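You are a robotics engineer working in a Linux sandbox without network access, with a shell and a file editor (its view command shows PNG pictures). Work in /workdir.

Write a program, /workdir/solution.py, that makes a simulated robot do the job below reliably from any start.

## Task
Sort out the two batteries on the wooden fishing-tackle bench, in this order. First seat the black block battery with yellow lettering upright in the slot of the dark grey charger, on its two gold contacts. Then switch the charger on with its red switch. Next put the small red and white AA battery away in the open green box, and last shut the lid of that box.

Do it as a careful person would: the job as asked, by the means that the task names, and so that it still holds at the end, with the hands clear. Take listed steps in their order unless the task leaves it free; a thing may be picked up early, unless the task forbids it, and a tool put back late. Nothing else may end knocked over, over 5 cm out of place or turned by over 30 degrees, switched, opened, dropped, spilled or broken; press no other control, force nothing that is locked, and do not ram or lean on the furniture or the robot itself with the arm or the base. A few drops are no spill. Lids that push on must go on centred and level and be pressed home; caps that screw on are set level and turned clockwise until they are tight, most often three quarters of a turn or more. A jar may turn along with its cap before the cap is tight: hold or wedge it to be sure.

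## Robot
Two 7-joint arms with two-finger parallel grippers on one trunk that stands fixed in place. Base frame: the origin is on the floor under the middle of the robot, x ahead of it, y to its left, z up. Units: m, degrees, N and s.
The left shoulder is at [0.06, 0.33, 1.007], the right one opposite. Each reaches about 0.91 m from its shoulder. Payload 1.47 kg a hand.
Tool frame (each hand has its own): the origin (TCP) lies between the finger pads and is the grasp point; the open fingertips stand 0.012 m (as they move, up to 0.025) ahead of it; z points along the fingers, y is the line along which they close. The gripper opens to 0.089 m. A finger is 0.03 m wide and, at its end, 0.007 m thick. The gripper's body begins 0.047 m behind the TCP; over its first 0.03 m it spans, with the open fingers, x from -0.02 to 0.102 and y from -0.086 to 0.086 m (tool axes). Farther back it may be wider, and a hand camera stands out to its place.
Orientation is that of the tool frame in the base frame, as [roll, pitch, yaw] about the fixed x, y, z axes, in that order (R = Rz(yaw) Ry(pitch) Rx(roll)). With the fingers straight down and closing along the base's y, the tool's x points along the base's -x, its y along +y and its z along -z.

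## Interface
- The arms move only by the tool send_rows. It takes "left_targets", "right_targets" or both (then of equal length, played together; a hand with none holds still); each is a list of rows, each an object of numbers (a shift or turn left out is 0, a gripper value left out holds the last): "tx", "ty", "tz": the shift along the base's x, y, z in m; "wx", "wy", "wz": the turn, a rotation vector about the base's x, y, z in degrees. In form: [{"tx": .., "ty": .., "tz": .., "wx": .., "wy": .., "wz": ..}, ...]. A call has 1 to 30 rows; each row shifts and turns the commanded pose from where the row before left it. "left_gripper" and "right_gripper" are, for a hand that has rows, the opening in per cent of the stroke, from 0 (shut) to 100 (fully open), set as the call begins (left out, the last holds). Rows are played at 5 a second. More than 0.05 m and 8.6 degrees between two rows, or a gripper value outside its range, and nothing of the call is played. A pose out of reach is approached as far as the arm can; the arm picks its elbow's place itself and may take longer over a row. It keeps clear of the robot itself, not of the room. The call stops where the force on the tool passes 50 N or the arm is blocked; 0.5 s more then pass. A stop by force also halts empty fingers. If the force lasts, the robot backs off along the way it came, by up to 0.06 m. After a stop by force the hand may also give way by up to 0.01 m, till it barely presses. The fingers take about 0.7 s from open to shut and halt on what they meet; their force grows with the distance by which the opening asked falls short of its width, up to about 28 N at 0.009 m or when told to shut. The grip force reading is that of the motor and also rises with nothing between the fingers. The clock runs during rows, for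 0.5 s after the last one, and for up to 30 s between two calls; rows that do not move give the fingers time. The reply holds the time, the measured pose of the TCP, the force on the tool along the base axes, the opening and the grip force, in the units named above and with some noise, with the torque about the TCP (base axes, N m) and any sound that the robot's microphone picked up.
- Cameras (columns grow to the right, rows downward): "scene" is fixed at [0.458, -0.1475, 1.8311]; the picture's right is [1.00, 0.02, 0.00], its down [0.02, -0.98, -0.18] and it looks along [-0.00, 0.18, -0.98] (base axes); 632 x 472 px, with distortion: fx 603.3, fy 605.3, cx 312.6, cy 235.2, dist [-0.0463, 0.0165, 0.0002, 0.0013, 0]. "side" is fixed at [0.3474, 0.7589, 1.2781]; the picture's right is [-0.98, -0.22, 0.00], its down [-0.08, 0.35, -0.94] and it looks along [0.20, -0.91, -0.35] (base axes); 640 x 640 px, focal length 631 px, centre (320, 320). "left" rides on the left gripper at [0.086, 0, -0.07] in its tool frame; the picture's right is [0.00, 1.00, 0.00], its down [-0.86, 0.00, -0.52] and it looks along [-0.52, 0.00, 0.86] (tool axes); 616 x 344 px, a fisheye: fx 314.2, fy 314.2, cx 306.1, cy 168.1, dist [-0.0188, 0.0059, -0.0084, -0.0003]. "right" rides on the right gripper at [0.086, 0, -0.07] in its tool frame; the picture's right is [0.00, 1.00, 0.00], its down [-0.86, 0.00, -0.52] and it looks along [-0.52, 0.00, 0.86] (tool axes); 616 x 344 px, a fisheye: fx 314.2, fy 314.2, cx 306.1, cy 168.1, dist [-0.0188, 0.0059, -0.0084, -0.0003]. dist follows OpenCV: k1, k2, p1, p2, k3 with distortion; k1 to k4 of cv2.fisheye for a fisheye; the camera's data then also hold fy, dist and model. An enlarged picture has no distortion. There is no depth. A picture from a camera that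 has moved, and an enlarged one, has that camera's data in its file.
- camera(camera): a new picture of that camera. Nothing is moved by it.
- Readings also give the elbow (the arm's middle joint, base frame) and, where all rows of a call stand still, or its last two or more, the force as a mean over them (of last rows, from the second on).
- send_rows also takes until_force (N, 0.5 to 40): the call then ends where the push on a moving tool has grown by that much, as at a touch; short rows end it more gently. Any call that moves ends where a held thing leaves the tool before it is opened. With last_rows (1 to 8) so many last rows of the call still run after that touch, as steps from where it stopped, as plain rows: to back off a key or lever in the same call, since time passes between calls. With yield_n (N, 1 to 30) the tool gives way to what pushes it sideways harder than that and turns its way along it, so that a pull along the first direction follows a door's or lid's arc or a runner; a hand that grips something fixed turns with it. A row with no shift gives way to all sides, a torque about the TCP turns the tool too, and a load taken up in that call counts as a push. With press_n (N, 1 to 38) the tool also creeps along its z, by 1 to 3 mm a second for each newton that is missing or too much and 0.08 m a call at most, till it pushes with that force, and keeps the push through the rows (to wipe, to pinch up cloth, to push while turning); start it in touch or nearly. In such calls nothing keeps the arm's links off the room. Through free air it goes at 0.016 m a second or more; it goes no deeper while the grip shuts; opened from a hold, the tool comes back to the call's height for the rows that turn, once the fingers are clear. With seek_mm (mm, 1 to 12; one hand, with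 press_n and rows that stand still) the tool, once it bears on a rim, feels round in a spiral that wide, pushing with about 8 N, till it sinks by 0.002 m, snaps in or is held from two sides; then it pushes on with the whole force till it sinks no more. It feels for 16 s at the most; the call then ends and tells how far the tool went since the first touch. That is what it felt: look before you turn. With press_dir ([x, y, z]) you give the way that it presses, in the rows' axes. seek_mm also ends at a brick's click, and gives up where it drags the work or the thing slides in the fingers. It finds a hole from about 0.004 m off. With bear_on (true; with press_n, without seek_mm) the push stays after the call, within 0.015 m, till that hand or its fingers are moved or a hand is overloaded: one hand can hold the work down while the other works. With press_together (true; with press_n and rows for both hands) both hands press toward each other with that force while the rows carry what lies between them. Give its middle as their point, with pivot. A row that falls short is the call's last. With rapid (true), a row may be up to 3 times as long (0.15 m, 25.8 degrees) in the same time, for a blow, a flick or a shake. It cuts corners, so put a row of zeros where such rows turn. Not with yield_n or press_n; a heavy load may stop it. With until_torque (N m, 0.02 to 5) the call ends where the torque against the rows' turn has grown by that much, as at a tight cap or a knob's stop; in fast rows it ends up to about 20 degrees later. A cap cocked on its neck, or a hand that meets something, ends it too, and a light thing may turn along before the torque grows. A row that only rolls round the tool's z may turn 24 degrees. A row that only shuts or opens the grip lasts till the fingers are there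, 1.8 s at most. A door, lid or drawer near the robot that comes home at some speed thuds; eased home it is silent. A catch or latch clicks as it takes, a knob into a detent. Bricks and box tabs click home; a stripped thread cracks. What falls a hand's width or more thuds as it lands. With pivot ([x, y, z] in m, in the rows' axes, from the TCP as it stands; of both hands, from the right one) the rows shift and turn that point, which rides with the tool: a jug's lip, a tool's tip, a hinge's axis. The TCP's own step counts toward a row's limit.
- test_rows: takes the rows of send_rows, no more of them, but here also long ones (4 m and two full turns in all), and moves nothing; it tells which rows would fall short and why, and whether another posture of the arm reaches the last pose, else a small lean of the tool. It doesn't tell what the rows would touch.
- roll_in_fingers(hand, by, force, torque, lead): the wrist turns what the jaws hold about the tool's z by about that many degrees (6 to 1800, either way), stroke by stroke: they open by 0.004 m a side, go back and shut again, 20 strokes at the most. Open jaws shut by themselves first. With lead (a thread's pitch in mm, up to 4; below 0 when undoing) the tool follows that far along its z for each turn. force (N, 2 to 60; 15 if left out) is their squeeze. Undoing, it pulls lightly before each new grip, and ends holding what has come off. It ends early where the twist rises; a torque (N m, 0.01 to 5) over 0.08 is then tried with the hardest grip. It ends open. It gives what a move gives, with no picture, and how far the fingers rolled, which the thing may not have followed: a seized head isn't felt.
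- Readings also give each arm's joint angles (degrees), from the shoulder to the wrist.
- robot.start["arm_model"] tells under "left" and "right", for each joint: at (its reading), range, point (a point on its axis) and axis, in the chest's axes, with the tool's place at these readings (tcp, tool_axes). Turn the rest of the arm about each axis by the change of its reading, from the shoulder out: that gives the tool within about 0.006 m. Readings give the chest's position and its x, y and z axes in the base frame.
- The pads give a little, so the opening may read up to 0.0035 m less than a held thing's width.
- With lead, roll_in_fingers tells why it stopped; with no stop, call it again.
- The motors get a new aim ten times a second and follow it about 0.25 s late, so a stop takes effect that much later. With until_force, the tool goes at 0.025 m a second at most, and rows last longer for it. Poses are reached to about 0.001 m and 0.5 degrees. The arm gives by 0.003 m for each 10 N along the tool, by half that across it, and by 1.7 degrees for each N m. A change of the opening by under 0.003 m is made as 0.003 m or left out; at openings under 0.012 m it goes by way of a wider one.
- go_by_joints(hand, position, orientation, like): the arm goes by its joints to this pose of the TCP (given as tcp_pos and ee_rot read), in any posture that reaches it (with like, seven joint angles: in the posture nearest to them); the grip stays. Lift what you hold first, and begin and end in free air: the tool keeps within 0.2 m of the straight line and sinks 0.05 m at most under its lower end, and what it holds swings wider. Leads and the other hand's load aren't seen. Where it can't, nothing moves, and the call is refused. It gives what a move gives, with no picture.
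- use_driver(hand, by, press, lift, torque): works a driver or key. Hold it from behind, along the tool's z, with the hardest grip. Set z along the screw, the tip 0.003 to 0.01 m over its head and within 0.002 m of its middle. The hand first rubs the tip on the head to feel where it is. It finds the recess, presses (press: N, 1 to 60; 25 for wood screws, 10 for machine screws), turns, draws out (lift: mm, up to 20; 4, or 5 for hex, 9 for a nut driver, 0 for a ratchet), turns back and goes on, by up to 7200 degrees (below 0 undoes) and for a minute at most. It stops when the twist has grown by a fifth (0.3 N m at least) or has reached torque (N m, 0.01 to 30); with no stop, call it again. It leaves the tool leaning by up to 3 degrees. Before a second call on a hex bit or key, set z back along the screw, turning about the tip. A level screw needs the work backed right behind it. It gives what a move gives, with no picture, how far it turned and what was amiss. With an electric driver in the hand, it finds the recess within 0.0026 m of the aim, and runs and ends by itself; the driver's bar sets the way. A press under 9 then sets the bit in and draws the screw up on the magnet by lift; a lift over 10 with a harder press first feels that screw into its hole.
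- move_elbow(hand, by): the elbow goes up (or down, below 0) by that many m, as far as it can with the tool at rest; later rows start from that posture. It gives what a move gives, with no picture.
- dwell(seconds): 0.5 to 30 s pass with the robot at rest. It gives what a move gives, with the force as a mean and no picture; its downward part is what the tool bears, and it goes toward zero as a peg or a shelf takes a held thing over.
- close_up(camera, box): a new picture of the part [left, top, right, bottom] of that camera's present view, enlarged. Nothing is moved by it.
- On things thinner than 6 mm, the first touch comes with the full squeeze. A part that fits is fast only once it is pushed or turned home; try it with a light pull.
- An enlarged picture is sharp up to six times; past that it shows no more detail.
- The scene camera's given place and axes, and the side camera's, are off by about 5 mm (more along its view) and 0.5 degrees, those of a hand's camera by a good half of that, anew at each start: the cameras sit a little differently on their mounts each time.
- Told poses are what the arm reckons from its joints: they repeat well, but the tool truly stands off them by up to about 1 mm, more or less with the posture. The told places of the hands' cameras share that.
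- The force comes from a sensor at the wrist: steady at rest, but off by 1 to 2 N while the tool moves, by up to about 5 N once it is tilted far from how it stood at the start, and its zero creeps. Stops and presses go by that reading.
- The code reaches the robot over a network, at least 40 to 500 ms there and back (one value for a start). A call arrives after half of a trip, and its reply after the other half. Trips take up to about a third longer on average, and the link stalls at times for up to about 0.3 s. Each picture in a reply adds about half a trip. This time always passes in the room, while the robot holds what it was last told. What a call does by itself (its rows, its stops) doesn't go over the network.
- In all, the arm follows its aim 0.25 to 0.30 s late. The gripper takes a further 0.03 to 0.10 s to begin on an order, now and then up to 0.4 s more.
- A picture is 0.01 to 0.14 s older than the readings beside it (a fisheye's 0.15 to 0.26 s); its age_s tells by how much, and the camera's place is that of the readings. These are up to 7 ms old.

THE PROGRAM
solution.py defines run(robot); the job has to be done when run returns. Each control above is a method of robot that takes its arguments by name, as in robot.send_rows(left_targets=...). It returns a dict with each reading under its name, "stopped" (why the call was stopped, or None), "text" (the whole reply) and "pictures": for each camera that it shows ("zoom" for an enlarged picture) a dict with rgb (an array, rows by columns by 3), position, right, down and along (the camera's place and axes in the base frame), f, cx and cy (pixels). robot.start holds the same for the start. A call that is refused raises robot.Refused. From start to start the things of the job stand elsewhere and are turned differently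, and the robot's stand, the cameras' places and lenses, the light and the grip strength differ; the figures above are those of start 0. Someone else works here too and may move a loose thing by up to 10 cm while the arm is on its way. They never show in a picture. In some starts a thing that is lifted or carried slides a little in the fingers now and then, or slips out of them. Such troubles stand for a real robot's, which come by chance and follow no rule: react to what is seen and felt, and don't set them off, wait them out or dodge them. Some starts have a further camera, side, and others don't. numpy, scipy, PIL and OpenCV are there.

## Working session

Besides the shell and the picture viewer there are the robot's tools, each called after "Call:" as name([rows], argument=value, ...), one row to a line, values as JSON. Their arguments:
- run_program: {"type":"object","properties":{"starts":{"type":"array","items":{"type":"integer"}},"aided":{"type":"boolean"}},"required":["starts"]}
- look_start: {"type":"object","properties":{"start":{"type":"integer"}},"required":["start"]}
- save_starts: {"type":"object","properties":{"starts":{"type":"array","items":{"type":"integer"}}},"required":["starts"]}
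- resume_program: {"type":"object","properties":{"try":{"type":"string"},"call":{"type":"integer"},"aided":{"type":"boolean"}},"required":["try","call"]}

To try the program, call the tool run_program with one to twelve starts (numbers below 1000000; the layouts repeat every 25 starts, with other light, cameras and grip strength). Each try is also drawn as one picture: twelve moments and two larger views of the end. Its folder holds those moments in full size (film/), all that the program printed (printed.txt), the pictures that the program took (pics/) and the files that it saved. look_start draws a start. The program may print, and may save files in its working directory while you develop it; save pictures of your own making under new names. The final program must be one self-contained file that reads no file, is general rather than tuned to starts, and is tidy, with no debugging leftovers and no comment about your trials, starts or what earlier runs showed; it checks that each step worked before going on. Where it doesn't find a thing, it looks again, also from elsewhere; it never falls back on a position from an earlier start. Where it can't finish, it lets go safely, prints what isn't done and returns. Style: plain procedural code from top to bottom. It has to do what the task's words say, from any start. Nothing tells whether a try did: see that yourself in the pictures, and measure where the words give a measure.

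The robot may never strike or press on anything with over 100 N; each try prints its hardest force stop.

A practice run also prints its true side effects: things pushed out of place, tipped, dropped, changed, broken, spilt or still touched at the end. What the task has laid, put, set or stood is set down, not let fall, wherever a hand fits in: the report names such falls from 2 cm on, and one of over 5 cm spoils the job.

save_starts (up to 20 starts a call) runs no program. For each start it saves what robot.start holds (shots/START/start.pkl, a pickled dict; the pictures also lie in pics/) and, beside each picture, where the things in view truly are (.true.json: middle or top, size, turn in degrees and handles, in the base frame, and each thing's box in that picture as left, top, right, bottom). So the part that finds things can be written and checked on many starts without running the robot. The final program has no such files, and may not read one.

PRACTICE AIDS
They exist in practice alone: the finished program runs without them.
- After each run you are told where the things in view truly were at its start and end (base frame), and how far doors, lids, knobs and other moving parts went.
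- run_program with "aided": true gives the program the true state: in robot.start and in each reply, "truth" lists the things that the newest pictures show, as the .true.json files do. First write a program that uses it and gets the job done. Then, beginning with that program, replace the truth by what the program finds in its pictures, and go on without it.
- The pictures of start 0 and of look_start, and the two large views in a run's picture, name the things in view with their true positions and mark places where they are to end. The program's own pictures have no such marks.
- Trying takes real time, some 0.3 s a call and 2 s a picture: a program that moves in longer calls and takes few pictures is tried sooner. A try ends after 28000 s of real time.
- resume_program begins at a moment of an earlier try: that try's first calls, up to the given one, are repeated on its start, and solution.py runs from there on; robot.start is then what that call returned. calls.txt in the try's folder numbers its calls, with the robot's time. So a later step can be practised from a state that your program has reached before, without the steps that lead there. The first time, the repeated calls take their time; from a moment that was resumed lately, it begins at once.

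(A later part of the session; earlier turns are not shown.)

```bash
cd /workdir; ls; wc -l src/*; cat src/1_shapes.py
```

```text
col.py
final.py
mk.sh
mont.py
o1
o2
ortho.py
pics
runs
shots
solution.py
src
start0
summ.py
tl.py
tplan.py
tsee.py
xlib.py
  122 src/1_shapes.py
  223 src/2_see.py
  315 src/3_plan.py
  417 src/4_act.py
   54 src/9_dev.py
 1131 total
"""Seat the block battery in the charger, switch it on, put the AA cell in the box, shut the lid.

Every thing is a set of rounded boxes. The same boxes are fitted to the pictures, tell what hides
what, and keep the hands clear. A pose is a 4x4 matrix; a thing's origin is the middle of its
underside (the charger's lies under the middle of its slot).
"""
import itertools

import cv2
import numpy as np
from scipy import ndimage
from scipy.spatial.transform import Rotation

BENCH = 0.8
AREA = ((0.34, 0.95), (-0.45, 0.5))
BLOCK_SIZE = np.array([0.07, 0.045, 0.05])
CELL_SIZE = np.array([0.05, 0.0142, 0.0142])
SLOT_FLOOR, SLOT_RIM = 0.032, 0.048
ROCKER = np.array([-0.062, -0.035, 0.035])
BOX_FLOOR = 0.004
HINGE = np.array([0.0, 0.062, 0.058])
LID_LENGTH, LID_THICKNESS, LID_OPEN = 0.124, 0.008, 100.0
HANDS = ("left", "right")


# ---------------------------------------------------------------- geometry

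def frame(position=(0, 0, 0), turn=(0, 0, 0)):
    """Poses from positions and rotation vectors in degrees; both may be arrays."""
    position, turn = np.broadcast_arrays(np.asarray(position, float), np.asarray(turn, float))
    pose = np.zeros(position.shape[:-1] + (4, 4))
    rotation = Rotation.from_rotvec(np.radians(turn).reshape(-1, 3)).as_matrix()
    pose[..., :3, :3] = rotation.reshape(position.shape[:-1] + (3, 3))
    pose[..., :3, 3] = position
    pose[..., 3, 3] = 1
    return pose


def carry_points(pose, points):
    return np.asarray(points) @ np.swapaxes(pose[..., :3, :3], -1, -2) + pose[..., None, :3, 3]


def point_of(pose, point):
    return pose[..., :3, :3] @ np.asarray(point, float) + pose[..., :3, 3]


def shifted(pose, by):
    return frame(by) @ pose


def turn_between(a, b):
    """The rotation vector, in degrees about the base axes, that takes a to b."""
    return Rotation.from_matrix(b[..., :3, :3] @ np.swapaxes(a[..., :3, :3], -1, -2)).as_rotvec(degrees=True)


def gap(a, b):
    return np.linalg.norm(a[..., :3, 3] - b[..., :3, 3], axis=-1)


def part(middle, size, colour=None, rounding=0.0, within=np.eye(4)):
    return {"pose": within @ frame(middle), "half": np.asarray(size) / 2, "colour": colour, "rounding": rounding}


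def placed(parts, pose):
    return [dict(p, pose=pose @ p["pose"]) for p in parts]


def lid_frame(angle):
    """The lid in the box's frame: it reaches from the hinge along -y, with its outside towards +z."""
    return frame(HINGE, (-angle, 0, 0))


def shape(name, lid=LID_OPEN):
    """The parts of a thing in its own frame. Those without a colour are not fitted to pictures."""
    if name == "block":
        return [part((0, 0, BLOCK_SIZE[2] / 2), BLOCK_SIZE, "grey", 0.003)]
    if name == "cell":
        return [part((0, 0, CELL_SIZE[2] / 2), CELL_SIZE, "cell", 0.006)]
    if name == "charger":
        return [part((-0.025, 0, 0.015), (0.13, 0.12, 0.03), "casing", 0.003),
                part((0, 0, 0.039), (0.061, 0.086, 0.018), "slot"),
                part(ROCKER, (0.03, 0.018, 0.008), "red", 0.002),
                part((-0.062, 0.02, 0.0305), (0.024, 0.055, 0.0002), "display"),
                part((0, 0.02, 0.0315), (0.02, 0.01, 0.0002), "gold"),
                part((0, -0.02, 0.0315), (0.02, 0.01, 0.0002), "gold")]
    if name == "box":
        top = lid_frame(lid)
        return [part((0, 0, 0.025), (0.12, 0.12, 0.05), "green", 0.002),
                part((0, -LID_LENGTH / 2, -LID_THICKNESS / 2), (0.124, LID_LENGTH, LID_THICKNESS), "green", 0.002, top),
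                part((0, -0.097, 0.026), (0.021, 0.021, 0.014), "gold", 0.006, top)]
    return [part((0, 0, 0.18), (0.17, 0.17, 0.36), None, 0.08)]


def fingertip(width):
    """How far the fingertips stand ahead of the TCP at this opening."""
    return -0.03 + np.sqrt(0.055 ** 2 - (width / 2 - 0.009) ** 2)


def hand_shape(width):
    tip = fingertip(width)
    parts = [part((0, 0, -0.07), (0.054, 0.104, 0.048)), part((0, 0, -0.135), (0.076, 0.104, 0.09)),
             part((-0.044, 0, -0.102), (0.026, 0.04, 0.042)), part((0.06, 0, -0.108), (0.05, 0.012, 0.04)),
             part((0.091, 0, -0.079), (0.036, 0.026, 0.04))]
    for side in (-1, 1):
        for out, back, size in ((0.0035, 0.006, (0.03, 0.007, 0.012)), (0.0065, 0.026, (0.032, 0.013, 0.03)),
                                (0.012, 0.049, (0.026, 0.03, 0.022)), (0.025, 0.075, (0.016, 0.046, 0.036))):
            parts.append(part((0, side * (width / 2 + out), tip - back), size))
    return parts


def solids(name, pose, lid=LID_OPEN):
    """The parts that a hand can meet and that hide things: like the shape, but the box is hollow."""
    parts = shape(name, lid)
    if name == "box":
        parts[:1] = [part((0, 0.057, 0.025), (0.12, 0.006, 0.05), "green", 0, frame(turn=(0, 0, turn)))
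                     for turn in (0, 90, 180, 270)]
    return placed(parts, pose)


def obstacles(job, without=()):
    return [box for name, pose in job["things"].items() if name not in without
            for box in solids(name, pose, job["lid"])]
```

```bash
cd /workdir; cat src/2_see.py
```

```text
# ---------------------------------------------------------------- seeing

def project(picture, points):
    """Pixel columns and rows of points in the base frame."""
    local = (points - picture["position"]) @ np.array([picture["right"], picture["down"], picture["along"]]).T
    depth = np.maximum(local[..., 2], 1e-4)
    x, y = local[..., 0] / depth, local[..., 1] / depth
    radius = np.hypot(x, y) + 1e-9
    k = picture.get("dist")
    if picture.get("model") == "fisheye":
        angle = np.arctan(radius)
        scale = angle * np.polyval([k[3], k[2], k[1], k[0], 1], angle ** 2) / radius
    elif k is not None:
        scale = np.polyval([k[4], k[1], k[0], 1], np.minimum(radius, 1.5) ** 2)
    else:
        scale = 1.0
    return picture["cx"] + picture["f"] * x * scale, picture["cy"] + picture.get("fy", picture["f"]) * y * scale


def in_frame(picture, points):
    u, v = project(picture, points)
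    rows, columns = picture["rgb"].shape[:2]
    return (u > 1) & (u < columns - 2) & (v > 1) & (v < rows - 2)


def sample(image, picture, points):
    u, v = project(picture, np.atleast_2d(points))
    u, v = np.atleast_2d(u).astype(np.float32), np.atleast_2d(v).astype(np.float32)
    return cv2.remap(image, u, v, cv2.INTER_LINEAR, borderMode=cv2.BORDER_REPLICATE).reshape(points.shape[:-1])


def ramp(value, zero, one):
    return np.clip((value - zero) / (one - zero), 0, 1)


def colour_maps(rgb):
    """For each colour, how much each pixel looks like it, from ratios that shading leaves alone."""
    r, g, b = np.moveaxis(np.log(cv2.GaussianBlur(rgb.astype(np.float32), (0, 0), 0.8) + 6), -1, 0)
    warm, yellow = r - g, g - b
    red = ramp(warm - yellow, 0.15, 0.5)
    cool = ramp(yellow + 0.3 * warm, 0.7, 0.25)
    green = ramp(warm, 0.45, 0.15) * ramp(yellow - warm, 0.03, 0.17) * ramp(yellow, 0.75, 0.55)
    grey = cool * (1 - green) * (1 - red)
    white = cool * ramp(g, np.log(90), np.log(150))
    return {"grey": grey, "casing": cool, "green": green, "red": red, "cell": np.maximum(red, white),
            "display": ramp(warm, 0.35, 0.15) * ramp(yellow - warm, -0.04, 0.1),
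            "gold": ramp(yellow - warm, 0.2, 0.45) * ramp(yellow, 0.3, 0.55),
            "blue": ramp(yellow, -0.15, -0.3) * ramp(warm, 0.0, -0.15),
            "wood": ramp(warm, 0.25, 0.38) * ramp(yellow, 0.3, 0.45), "light": g}


def colour_map(picture, colour, blur=0.0):
    if "maps" not in picture:
        picture["maps"] = colour_maps(picture["rgb"])
    key = (colour, round(2 * blur))
    if key not in picture["maps"]:
        plain = picture["maps"][colour].astype(np.float32)
        picture["maps"][key] = cv2.GaussianBlur(plain, (0, 0), key[1] / 2) if key[1] else plain
    return picture["maps"][key]


def ray_depth(eye, points, box, grow=0.0):
    """Where the ray through each point enters the box, as a share of the point's distance (inf: never)."""
    inverse = np.linalg.inv(box["pose"])
    start = point_of(inverse, eye)
    way = carry_points(inverse, points) - start + 1e-12
    a, b = (-box["half"] - grow - start) / way, (box["half"] + grow - start) / way
    enter, leave = np.minimum(a, b).max(-1), np.maximum(a, b).min(-1)
    return np.where((enter < leave) & (enter > 0), enter, np.inf)


def silhouette(eye, box):
    """Points on the outline of a rounded box as seen from the eye, their outward normals and lengths."""
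    inner = np.maximum(box["half"] - box["rounding"], 1e-4)
    local_eye = point_of(np.linalg.inv(box["pose"]), eye)
    axis, first, second, along = (g.ravel() for g in np.meshgrid(range(3), (-1, 1), (-1, 1), np.linspace(-0.9, 0.9, 8)))
    unit = np.eye(3)
    edge, one, two = unit[axis], first[:, None] * unit[(axis + 1) % 3], second[:, None] * unit[(axis + 2) % 3]
    points = (along[:, None] * edge + one + two) * inner
    view = local_eye - points
    keep = (np.sum(view * one, 1) > 0) != (np.sum(view * two, 1) > 0)
    normals = np.cross(edge, view / np.linalg.norm(view, axis=1, keepdims=True))
    foreshortening = np.linalg.norm(normals, axis=1) + 1e-9
    normals *= (np.sign(np.sum(normals * (one + two), 1)) / foreshortening)[:, None]
    points = carry_points(box["pose"], points + box["rounding"] * normals)
    return points[keep], (normals @ box["pose"][:3, :3].T)[keep], (box["half"][axis] * foreshortening)[keep]


LOOKS_LIKE = {"grey": ("grey", "casing", "slot"), "casing": ("grey", "slot"), "green": ("green",),
              "cell": ("red", "display")}
SHARE = {"grey": 1, "cell": 1, "green": 3, "casing": 2, "red": 1, "display": 1, "gold": 0.7}


def outline(picture, parts, pose, others, band):
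    """Pairs of points just inside and outside each part's outline, weighted where they can be told apart."""
    eye, own, pairs = picture["position"], placed(parts, pose), []
    for box in own:
        if box["colour"] not in SHARE:
            continue
        points, normals, lengths = silhouette(eye, box)
        inside, outside = points - min(band, np.median(box["half"])) * normals, points + band * normals
        seen = in_frame(picture, inside) & in_frame(picture, outside)
        for other in others + picture.get("hand", []):
            alike = other["colour"] in LOOKS_LIKE.get(box["colour"], ())
            for side in (inside, outside):
                seen &= ray_depth(eye, side, other, 0.003) > (1e6 if alike else 1)
        for other in own:
            if other is not box and other["colour"] in LOOKS_LIKE.get(box["colour"], ()):
                seen &= np.isinf(ray_depth(eye, outside, other))
            elif other is not box and other["colour"] == "green":
                seen &= ray_depth(eye, inside, other) > 1
        weights = SHARE[box["colour"]] * lengths / lengths.sum()
        pairs.append((box["colour"], inside[seen], outside[seen], weights[seen], weights.sum()))
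    return pairs


def contrast(picture, pairs, moves, blur):
    """For each rigid move of the outline, how well it parts its colours from the rest (0 to 1)."""
    total = np.zeros(len(moves))
    for colour, inside, outside, weights, _ in pairs:
        if len(weights):
            image = colour_map(picture, colour, blur)
            step = sample(image, picture, carry_points(moves, inside)) - sample(image, picture, carry_points(moves, outside))
            total += step @ weights
    return total / max(sum(p[3].sum() for p in pairs), 0.45 * sum(p[4] for p in pairs))


def pixel_size(picture, pose):
    return np.linalg.norm(pose[:3, 3] - picture["position"]) / picture["f"]


def match(picture, parts, pose, others):
    band = max(0.003, 2 * pixel_size(picture, pose))
    return contrast(picture, outline(picture, parts, pose, others, band), np.eye(4)[None], 0)[0]


def refine(picture, parts, pose, others, reach=0.004, free=(1, 1, 0, 0, 0, 1)):
    """Shift and turn the pose, in ever finer steps, onto the outline in the picture. Gives pose and match."""
    random = np.random.default_rng(0)
    pixel = pixel_size(picture, pose)
    lever = np.linalg.norm(parts[0]["half"])
    while reach > max(0.0002, 0.2 * pixel):
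        band = max(reach, 1.2 * pixel, 0.0008)
        pairs = outline(picture, parts, pose, others, band)
        centre = pose @ parts[0]["pose"]
        mean, spread = np.zeros(6), reach * np.array(free) * np.repeat([1, np.degrees(0.7 / lever)], 3)
        for scale in (1, 0.6, 0.4):
            trials = mean + scale * spread * random.standard_normal((250, 6))
            moves = centre @ frame(trials[:, :3], trials[:, 3:]) @ np.linalg.inv(centre)
            mean = trials[np.argsort(-contrast(picture, pairs, moves, 0.6 * band / pixel))[:15]].mean(0)
        pose = centre @ frame(mean[:3], mean[3:]) @ np.linalg.inv(centre) @ pose
        reach *= 0.55
    return pose, match(picture, parts, pose, others)


def bench_grid(height, step=0.004):
    x, y = np.meshgrid(np.arange(*AREA[0], step), np.arange(*AREA[1], step), indexing="ij")
    return np.stack([x, y, np.full_like(x, BENCH + height)], -1)


def patches(picture, colour, height, radius, others, count):
    """The places on the bench where a patch of about this radius stands out most in this colour."""
    grid = bench_grid(height)
    image = sample(colour_map(picture, colour), picture, grid) * in_frame(picture, grid)
    for other in others + picture.get("hand", []):
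        alike = other["colour"] in LOOKS_LIKE.get(colour, ())
        image *= ray_depth(picture["position"], grid.reshape(-1, 3), other, 0.003).reshape(image.shape) > (1e6 if alike else 1)
    blur = 0.7 * radius / 0.004
    response = ndimage.gaussian_filter(image, blur) - ndimage.gaussian_filter(image, 2 * blur)
    peaks = (response == ndimage.maximum_filter(response, int(3 * blur) | 1)) & (response > 0.02)
    return grid[peaks][np.argsort(-response[peaks])[:count], :2]


# colour, height and radius of the patch that gives a thing away; how far off it may lie; the turns to try
SEARCH = {"charger": ("casing", 0.03, 0.06, 0.04, range(0, 360, 10)),
          "box": ("green", 0.05, 0.06, 0.07, range(0, 360, 10)),
          "block": ("grey", 0.03, 0.03, 0.025, range(0, 180, 15)),
          "cell": ("red", 0.007, 0.012, 0.016, range(0, 180, 15))}


def search(picture, name, parts, others, rests):
    """The best pose of a thing anywhere on the bench, lying in any of these ways, and its match."""
    colour, height, radius, spread, yaws = SEARCH[name]
    steps = np.linspace(-spread, spread, 13)
    moves = frame([(x, y, 0) for x in steps for y in steps])
    band = max(steps[1] - steps[0], 0.004)
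    guesses = []
    for spot in patches(picture, colour, height, radius, others, 4):
        for yaw, rest in itertools.product(yaws, rests):
            pose = frame((*spot, BENCH), (0, 0, yaw)) @ rest
            pose[:2, 3] += spot - point_of(pose, parts[0]["pose"][:3, 3])[:2]
            pairs = outline(picture, parts, pose, others, band)
            scores = contrast(picture, pairs, moves, 0.5 * band / pixel_size(picture, pose))
            guesses.append((scores.max(), moves[scores.argmax()] @ pose))
    guesses.sort(key=lambda guess: -guess[0])
    fits = [refine(picture, parts, pose, others, 0.7 * band) for _, pose in guesses[:5]]
    return max(fits, key=lambda fit: fit[1], default=(None, 0.0))


def find_lantern(pictures):
    """The place where the lantern's blue foot, side tubes and cap show in most pictures, or None."""
    ring = [(0.04 * np.cos(a), 0.04 * np.sin(a), 0.04) for a in np.arange(8) * np.pi / 4]
    tubes = [(0, y, z) for y in (-0.075, 0.075) for z in (0.1, 0.15, 0.2)]
    cap = [(0, 0, z) for z in (0.25, 0.27, 0.29, 0.31)]
    x, y = np.meshgrid(np.arange(*AREA[0], 0.01), np.arange(-0.65, 0.65, 0.01))
    places = np.stack([x.ravel(), y.ravel(), np.full(x.size, BENCH)], -1)
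    points = places[:, None] + np.array(ring + tubes + cap)
    votes = [(sample(colour_map(p, "blue", 3), p, points) * in_frame(p, points)).mean(1) for p in pictures]
    total = np.sqrt(votes).sum(0)
    return frame(places[total.argmax()]) if total.max() > 0.5 else None


def bare_wood(picture):
    """Places on the bench and how far plain wood reaches around each."""
    grid = bench_grid(0)
    light = sample(colour_map(picture, "light"), picture, grid)
    edges = ndimage.gaussian_gradient_magnitude(light, 1) > 0.12
    wood = (sample(colour_map(picture, "wood"), picture, grid) > 0.5) & in_frame(picture, grid) & ~edges
    wood[[0, -1]] = wood[:, [0, -1]] = False
    room = ndimage.distance_transform_edt(wood) * 0.004
    return grid[::5, ::5].reshape(-1, 3), room[::5, ::5].ravel()
```

```bash
cd /workdir; cat src/3_plan.py
```

```text
# ---------------------------------------------------------------- planning

DOWN = frame(turn=(180, 0, 0))
ENOUGH, AMPLE = 0.03, 0.011


def heading(job, hand, position):
    way = position - job["arms"][hand]["points"][0]
    return np.degrees(np.arctan2(way[..., 1], way[..., 0]))


def to_coordinates(job, hand, pose):
    """A tool pose as place, lean and turn, the turn counted so that it never passes the wrist's stop."""
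    axis = np.cross([0, 0, -1], pose[..., :3, 2])
    sine = np.linalg.norm(axis, axis=-1, keepdims=True) + 1e-9
    lean = axis / sine * np.degrees(np.arctan2(sine, -pose[..., 2:3, 2]))
    upright = frame(turn=-lean) @ pose
    ahead = heading(job, hand, pose[..., :3, 3])
    yaw = ahead + (np.degrees(np.arctan2(upright[..., 1, 0], upright[..., 0, 0])) - ahead + 180) % 360 - 180
    return np.concatenate([pose[..., :3, 3], lean[..., :2], yaw[..., None]], -1)


def from_coordinates(c):
    c = np.asarray(c, float)
    zero = np.zeros_like(c[..., :1])
    lean, turn = np.concatenate([c[..., 3:5], zero], -1), np.concatenate([zero, zero, c[..., 5:]], -1)
    return frame(c[..., :3], lean) @ frame(turn=turn) @ DOWN


def interpolate(job, hand, poses, step=0.03, turn=7.0):
    """Poses along the way through these, at most a step and a turn apart, without the first."""
    stations, between = to_coordinates(job, hand, np.array(poses)), []
    for a, b in zip(stations, stations[1:]):
        count = max(np.linalg.norm(b[:3] - a[:3]) / step, np.linalg.norm(b[3:] - a[3:]) / turn)
        between += list(np.linspace(a, b, int(count) + 2)[1:])
    return from_coordinates(between)


def read_arm(start, hand):
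    model, chest = start["arm_model"][hand], np.array(start["chest position"])
    tool = frame(chest + model["tcp"])
    tool[:3, :3] = np.array(model["tool_axes"]).T
    axes = np.array(model["axis"])
    return {"at": np.array(model["at"]), "range": np.array(model["range"]), "points": chest + model["point"],
            "axes": axes / np.linalg.norm(axes, axis=1, keepdims=True), "tool": tool}


def arm_at(arm, joints):
    """The tool's pose and each joint's place and axis, for many sets of joint angles."""
    pose, points, axes = np.tile(np.eye(4), (len(joints), 1, 1)), [], []
    for point, axis, angle in zip(arm["points"], arm["axes"], (joints - arm["at"]).T):
        points.append(point_of(pose, point))
        axes.append(pose[:, :3, :3] @ axis)
        pose = pose @ frame(point, angle[:, None] * axis) @ frame(-point)
    return pose @ arm["tool"], np.stack(points, 1), np.stack(axes, 1)


def solve_arm(job, hand, poses):
    """Elbow-up joint angles for many tool poses, and whether each is reached with room to spare."""
    arm = job["arms"][hand]
    ahead = heading(job, hand, poses[:, :3, 3])
    joints = np.tile([0.0, 10, 0, 90, 0, 70, 0], (len(poses), 1))
    joints[:, 0] = ahead * np.sign(arm["axes"][0, 2])
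    joints[:, 6] = (to_coordinates(job, hand, poses)[:, 5] - ahead) * np.sign(arm["axes"][6, 2])
    for _ in range(14):
        tool, points, axes = arm_at(arm, joints)
        miss = np.hstack([poses[:, :3, 3] - tool[:, :3, 3], 0.3 * np.radians(turn_between(tool, poses))])
        jacobian = np.concatenate([np.cross(axes, tool[:, None, :3, 3] - points), 0.3 * axes], -1)
        jacobian[:, 2] = 0
        normal = np.swapaxes(jacobian, 1, 2) @ jacobian + 2e-4 * np.eye(6)
        change = np.degrees(jacobian @ np.linalg.solve(normal, miss[..., None]))[..., 0]
        joints += change / np.maximum(1, np.abs(change).max(1, keepdims=True) / 25)
    inside = np.all((joints > arm["range"][:, 0] + 12) & (joints < arm["range"][:, 1] - 12), 1)
    easy = (joints[:, 3] < 138) & (np.abs(joints[:, 4]) < 100) & (joints[:, 5] > 8) & (joints[:, 5] < 140)
    return joints, inside & easy & (np.linalg.norm(miss, axis=1) < 0.002)


def surface_points(parts, spacing=0.012):
    clouds = []
    for box in parts:
        ticks = [np.linspace(-h, h, int(2 * h / spacing) + 2) for h in box["half"]]
        points = np.stack(np.meshgrid(*ticks), -1).reshape(-1, 3)
        clouds.append(carry_points(box["pose"], points[np.any(np.isclose(np.abs(points), box["half"]), 1)]))
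    return np.vstack(clouds)


def distance_to(boxes, points):
    flat = np.ascontiguousarray(points.reshape(-1, 3).T, dtype=np.float32)
    distance = np.full(flat.shape[1], np.inf, np.float32)
    for box in boxes:
        inverse = np.linalg.inv(box["pose"]).astype(np.float32)
        over = np.abs(inverse[:3, :3] @ flat + inverse[:3, 3:]) - np.float32(box["half"] - box["rounding"])[:, None]
        outside = np.sqrt(np.sum(np.maximum(over, 0) ** 2, 0))
        distance = np.minimum(distance, outside + np.minimum(over.max(0), 0) - box["rounding"])
    return distance.reshape(points.shape[:-1])


def clearance(job, hand, poses, width, boxes, held=()):
    """For each tool pose, the room left around hand, load and forearm; -1 where it is out of reach."""
    flat = poses.reshape(-1, 4, 4)
    joints, reached = solve_arm(job, hand, flat)
    room = np.full(len(flat), -1.0)
    if reached.any():
        _, points, axes = arm_at(job["arms"][hand], joints[reached])
        forearm = axes[:, 4] * np.sign(np.sum(axes[:, 4] * (points[:, 3] - points[:, 5]), 1, keepdims=True))
        links = points[:, 5:6] + np.linspace(0, 0.33, 12)[:, None] * forearm[:, None]
        wrist = carry_points(flat[reached], [(0, 0, z) for z in (-0.19, -0.22, -0.25, -0.28)])
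        cloud = surface_points(hand_shape(width) + list(held))
        body = carry_points(flat[reached], cloud[cloud[:, 2] < -0.06])
        room[reached] = np.min([distance_to(boxes, carry_points(flat[reached], cloud)).min(1),
                                distance_to(boxes, links).min(1) - 0.065, distance_to(boxes, wrist).min(1) - 0.045,
                                body[..., 2].min(1) - BENCH - 0.025], 0)
    return np.minimum(room, ENOUGH).reshape(poses.shape[:-2])


def awkwardness(job, hand, poses):
    """A small cost, in metres of clearance, for a stretched arm and a bent or twisted wrist."""
    joints, _ = solve_arm(job, hand, poses.reshape(-1, 4, 4))
    cost = (joints[:, 4] / 100) ** 2 + (joints[:, 6] / 160) ** 2 + 2 * ramp(joints[:, 3], 115, 138) + ramp(joints[:, 5], 30, 8)
    return 0.002 * cost.reshape(poses.shape[:-2])


def route(job, hand, start, goal, width, boxes, held=()):
    """The shortest clear way between two tool poses; a load is kept low. None if there is none."""
    ends = clearance(job, hand, np.array([start, goal]), width, boxes, held)
    a, b = to_coordinates(job, hand, np.array([start, goal]))
    across = np.cross(b[:3] - a[:3], [0, 0, 1])
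    across /= np.linalg.norm(across) + 1e-9
    ways = [[a, b]]
    for height, aside, (first, second), turn in itertools.product(
            np.arange(min(a[2], b[2]), 1.16, 0.035), (0, -0.06, 0.06, -0.12, 0.12, -0.18, 0.18),
            ((0, 1), (0.25, 0.75), (0.4, 1), (0, 0.6)), ((0, 1), (0, 0), (1, 1), (0.5, 0.5))):
        stops = [np.concatenate([a[:3] + share * (b[:3] - a[:3]) + aside * across, a[3:] + t * (b[3:] - a[3:])])
                 for share, t in zip((first, second), turn)]
        for stop in stops:
            stop[2] = height
        ways.append([a, *stops, b])

    def cost(way):
        way = np.array(way)
        lengths = np.linalg.norm(np.diff(way * [1, 1, 1, 0.001, 0.001, 0.001], axis=0), axis=1)
        return lengths @ (1 + (25 if held else 0) * ((way[1:, 2] + way[:-1, 2]) / 2 - min(a[2], b[2])))

    ways.sort(key=cost)
    best, best_margin = None, -0.015
    for first in range(0, len(ways), 24):
        paths = [interpolate(job, hand, from_coordinates(way), 0.025, 12) for way in ways[first:first + 24]]
        poses = np.concatenate(paths)
        wanted = np.minimum(np.where(ends[0] < -0.5, 0.022, ends[0]) - 0.002 + 0.2 * gap(poses, start),
                            ends[1] - 0.002 + 0.2 * gap(poses, goal))
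        margins = clearance(job, hand, poses, width, boxes, held) - np.minimum(wanted, 0.022)
        margins[gap(poses, start) < 0.01] = 0
        for way, margin in zip(ways[first:], np.split(margins, np.cumsum([len(p) for p in paths])[:-1])):
            if margin.min() >= 0:
                return list(from_coordinates(way))[1:]
            if margin.min() > best_margin:
                best, best_margin = list(from_coordinates(way))[1:], margin.min()
        if best is not None and first >= 480:
            break
    return best


def grasp(yaw, tilt, across, lowest, back):
    """A tool pose in a thing's frame: leaning about the closing line, with the fingers' lowest corner at a height."""
    angle = np.radians(tilt)
    height = lowest + fingertip(across) * np.cos(angle) + 0.015 * abs(np.sin(angle))
    return frame(turn=(0, 0, yaw)) @ frame((-back, 0, height), (0, -tilt, 0)) @ DOWN


def grasps(name):
    """The ways to take a thing: tool pose in its frame, width held, openings to take and leave it, and a cost."""
    ways = []
    if name == "block":
        for yaw, tilt, shift in itertools.product((0, 90, 180, 270), (-40, -30, -15, 0, 15, 25, 30, 35, 40, 45, 55, 65), (0, 0.014)):
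            across = BLOCK_SIZE[0 if yaw % 180 else 1]
            back = 0.008 * np.sin(np.radians(tilt)) + shift * np.sign(tilt)
            opening = min(across + 0.024, 0.0887)
            if not (shift and (yaw % 180 or not tilt)):
                ways.append({"pose": grasp(yaw, tilt, across, 0.021, back), "across": across, "take": opening,
                             "leave": opening, "cost": 0.0001 * abs(tilt - 33) + 0.3 * shift})
    else:
        for yaw, tilt in itertools.product((0, 180), (-20, -10, 0, 10, 20, 30)):
            angle = np.radians(tilt)
            back = 0.025 * np.sin(angle) - np.sign(tilt) * np.interp(abs(tilt), (10, 20, 30), (0, 0.007, 0.009))
            ways.append({"pose": grasp(yaw, tilt, CELL_SIZE[1], 0.002, back), "across": CELL_SIZE[1],
                         "take": 0.034, "leave": 0.024, "cost": 0.00025 * abs(tilt)})
    return ways


def backed_off(poses, distance, slant):
    """Tool poses moved away from the work: straight up (slant 0) or back along the fingers (slant 1)."""
    way = np.array([0, 0, 1 - slant]) - slant * poses[..., :3, 2]
    return shifted(poses, distance * way / way[..., 2:])


def access(job, hand, name, poses, boxes, purpose):
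    """For each pose of a thing and each grasp: the clearance on the way in, its merit, and the best slant."""
    ways, slants = grasps(name), (0, 1) if purpose == "take" else (0,)
    tools = np.asarray(poses)[:, None] @ np.array([way["pose"] for way in ways])
    rooms = np.zeros((len(slants),) + tools.shape[:2])
    for opening in {way[purpose] for way in ways}:
        which = np.array([way[purpose] == opening for way in ways])
        for i, slant in enumerate(slants):
            line = np.array([backed_off(tools[:, which], d, slant) for d in (0, 0.025, 0.05, 0.08)])
            rooms[i][:, which] = clearance(job, hand, line, opening, boxes).min(0)
    room = rooms.max(0)
    merit = np.minimum(room, 0.02) - awkwardness(job, hand, tools) - [way["cost"] for way in ways]
    return room, np.where(room > 0.003, merit, -1), np.array(slants)[rooms.argmax(0)]


def plan_transfer(job, name, pose, goals, around_goal):
    """The best way for one hand to bring a thing from this pose to one of the goals, or None."""
    best = None
    for hand in HANDS:
        room, merit, slant = (v[0] for v in access(job, hand, name, [pose], obstacles(job, [name]), "take"))
        if merit.max() < -0.5:
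            continue
        goal_room, goal_merit, _ = access(job, hand, name, goals, around_goal, "leave")
        total = merit + goal_merit
        goal, way = np.unravel_index(total.argmax(), total.shape)
        if total.max() > -0.5 and (best is None or total.max() > best["merit"]):
            best = dict(grasps(name)[way], hand=hand, goal=goals[goal], slant=slant[way], merit=total.max(),
                        room=min(room[way], goal_room[goal, way]))
    return best


def plan_delivery(job, name, goals, around_goal):
    """A transfer straight to a goal if there is room for it, else to a free spot from where there is."""
    pose = job["things"][name]
    direct = plan_transfer(job, name, pose, goals, around_goal)
    if direct and direct["room"] >= AMPLE:
        return dict(direct, final=True)
    boxes = obstacles(job, [name])
    places, wood = job["bare"]
    free = np.minimum(wood + 0.03, distance_to(boxes, places + (0, 0, 0.03)))
    handy = np.linalg.norm(places[:, :2] - (0.54, 0.03), axis=1)
    order = np.argsort(handy + 0.3 * np.linalg.norm(places - pose[:3, 3], axis=1) - 3 * np.minimum(free, 0.12))
    onward = [access(job, hand, name, goals, around_goal, "leave")[0].max(0) for hand in HANDS]
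    best, tried = direct and dict(direct, final=True), []
    for place in places[order][free[order] > 0.075]:
        if len(tried) == 6 or best and best["room"] >= AMPLE:
            break
        if any(np.linalg.norm(place - other) < 0.05 for other in tried):
            continue
        tried.append(place)
        spots = frame(place, [(0, 0, yaw) for yaw in range(0, 360, 20)])
        later = np.max([np.minimum(access(job, hand, name, spots, boxes, "take")[0], room).max(1)
                        for hand, room in zip(HANDS, onward)], 0)
        good = later > max(0.003, min(later.max() - 0.002, 0.02))
        plan = good.any() and plan_transfer(job, name, pose, spots[good], boxes)
        if plan and (not best or min(plan["room"], later.max()) > best["room"] + 0.003):
            best = dict(plan, final=False, room=min(plan["room"], later.max()))
    return best


def slot_poses(job):
    return job["things"]["charger"] @ frame((0, 0, SLOT_FLOOR), [(0, 0, 90), (0, 0, -90)])


def box_poses(job):
    return job["things"]["box"] @ np.array([frame((0, y, BOX_FLOOR), (0, 0, yaw))
                                            for y in (0, -0.015) for yaw in range(0, 360, 15)])


def plan_rocker(job):
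    """The hand, and its pose in the charger's frame, for touching the raised end of the rocker."""
    options = []
    for hand, yaw, lean in itertools.product(HANDS, (-90, 90), (20, 25, 30, 35)):
        tool = frame(turn=(0, -lean, 0)) @ frame(turn=(0, 0, yaw)) @ DOWN
        edge = min((point_of(tool, (0, side, fingertip(0))) for side in (-0.007, 0.007)), key=lambda p: p[2])
        tool = shifted(tool, ROCKER + (0.009, 0, 0.0055) - edge)
        line = shifted(job["things"]["charger"] @ tool, [(0, 0, up) for up in (-0.004, 0.03, 0.06)])
        room = clearance(job, hand, line, 0, obstacles(job, ["charger"])).min()
        merit = min(room, 0.012) - awkwardness(job, hand, line).max() - 0.0001 * abs(lean - 25)
        options.append((merit if room > 0.003 else -1, hand, tool))
    merit, hand, tool = max(options, key=lambda option: option[0])
    return (hand, tool) if merit > -1 else None


CAGE = 0.05


def cage_pose(angle, offset, yaw, forward, sideways):
    """A tool pose in the box's frame with the lid's edge between the fingers, resting on the front one."""
    lean = forward * ramp(angle, 80, 30)
    tool = frame(turn=(lean, 0, 0)) @ frame(turn=(0, sideways, 0)) @ frame(turn=(0, 0, yaw)) @ DOWN
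    front = -np.sign(tool[1, 1]) * CAGE / 2
    tip = min((point_of(tool, (x, front, fingertip(CAGE))) for x in (0, -0.015, 0.015)), key=lambda p: round(p[2], 4))
    a, b = np.radians(min(angle, 60)), np.radians(lean)
    under_rear_finger = CAGE * (np.sin(b) + np.cos(b) * np.tan(a)) - LID_THICKNESS / np.cos(a) - 0.003
    depth = min(0.017, under_rear_finger, LID_LENGTH * np.sin(a) - 0.004)
    edge = point_of(lid_frame(angle), (offset, -LID_LENGTH, -LID_THICKNESS))
    target = edge + depth * np.array([0, np.tan(b), -1])
    tip[0] = point_of(tool, (0, 0, fingertip(CAGE)))[0]
    return shifted(tool, target - tip)


def plan_lid(job):
    """The hand, and its poses in the box's frame, for taking the lid's edge and lowering it."""
    box, options = job["things"]["box"], []
    angles = [job["lid"] - 9] + [a for a in range(85, 0, -5) if a < job["lid"] - 9]
    for offset, yaw, forward, sideways in itertools.product((-0.036, 0.036), (0, 180), (20, 10, 0, -10), (0, -15, 15, -30, 30)):
        arc = np.array([cage_pose(angle, offset, yaw, forward, sideways) for angle in angles])
        line = box @ np.concatenate([[shifted(arc[0], (0, 0, 0.04))], arc[::3], arc[-1:]])
        knob = solids("box", box, 30)[-1:]
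        past_knob = distance_to(knob, carry_points(box @ cage_pose(30, offset, yaw, forward, sideways),
                                                   surface_points(hand_shape(CAGE)))).min()
        for hand in HANDS:
            room = clearance(job, hand, line, CAGE, obstacles(job, ["box", "cell"])).min()
            merit = min(room, 0.025) + min(past_knob, 0.008) + 0.0003 * forward - 0.0002 * abs(sideways)
            options.append((merit - awkwardness(job, hand, line).max() if room > 0.008 else -1, hand, arc))
    merit, hand, arc = max(options, key=lambda option: option[0])
    return (hand, arc) if merit > -1 else None
```

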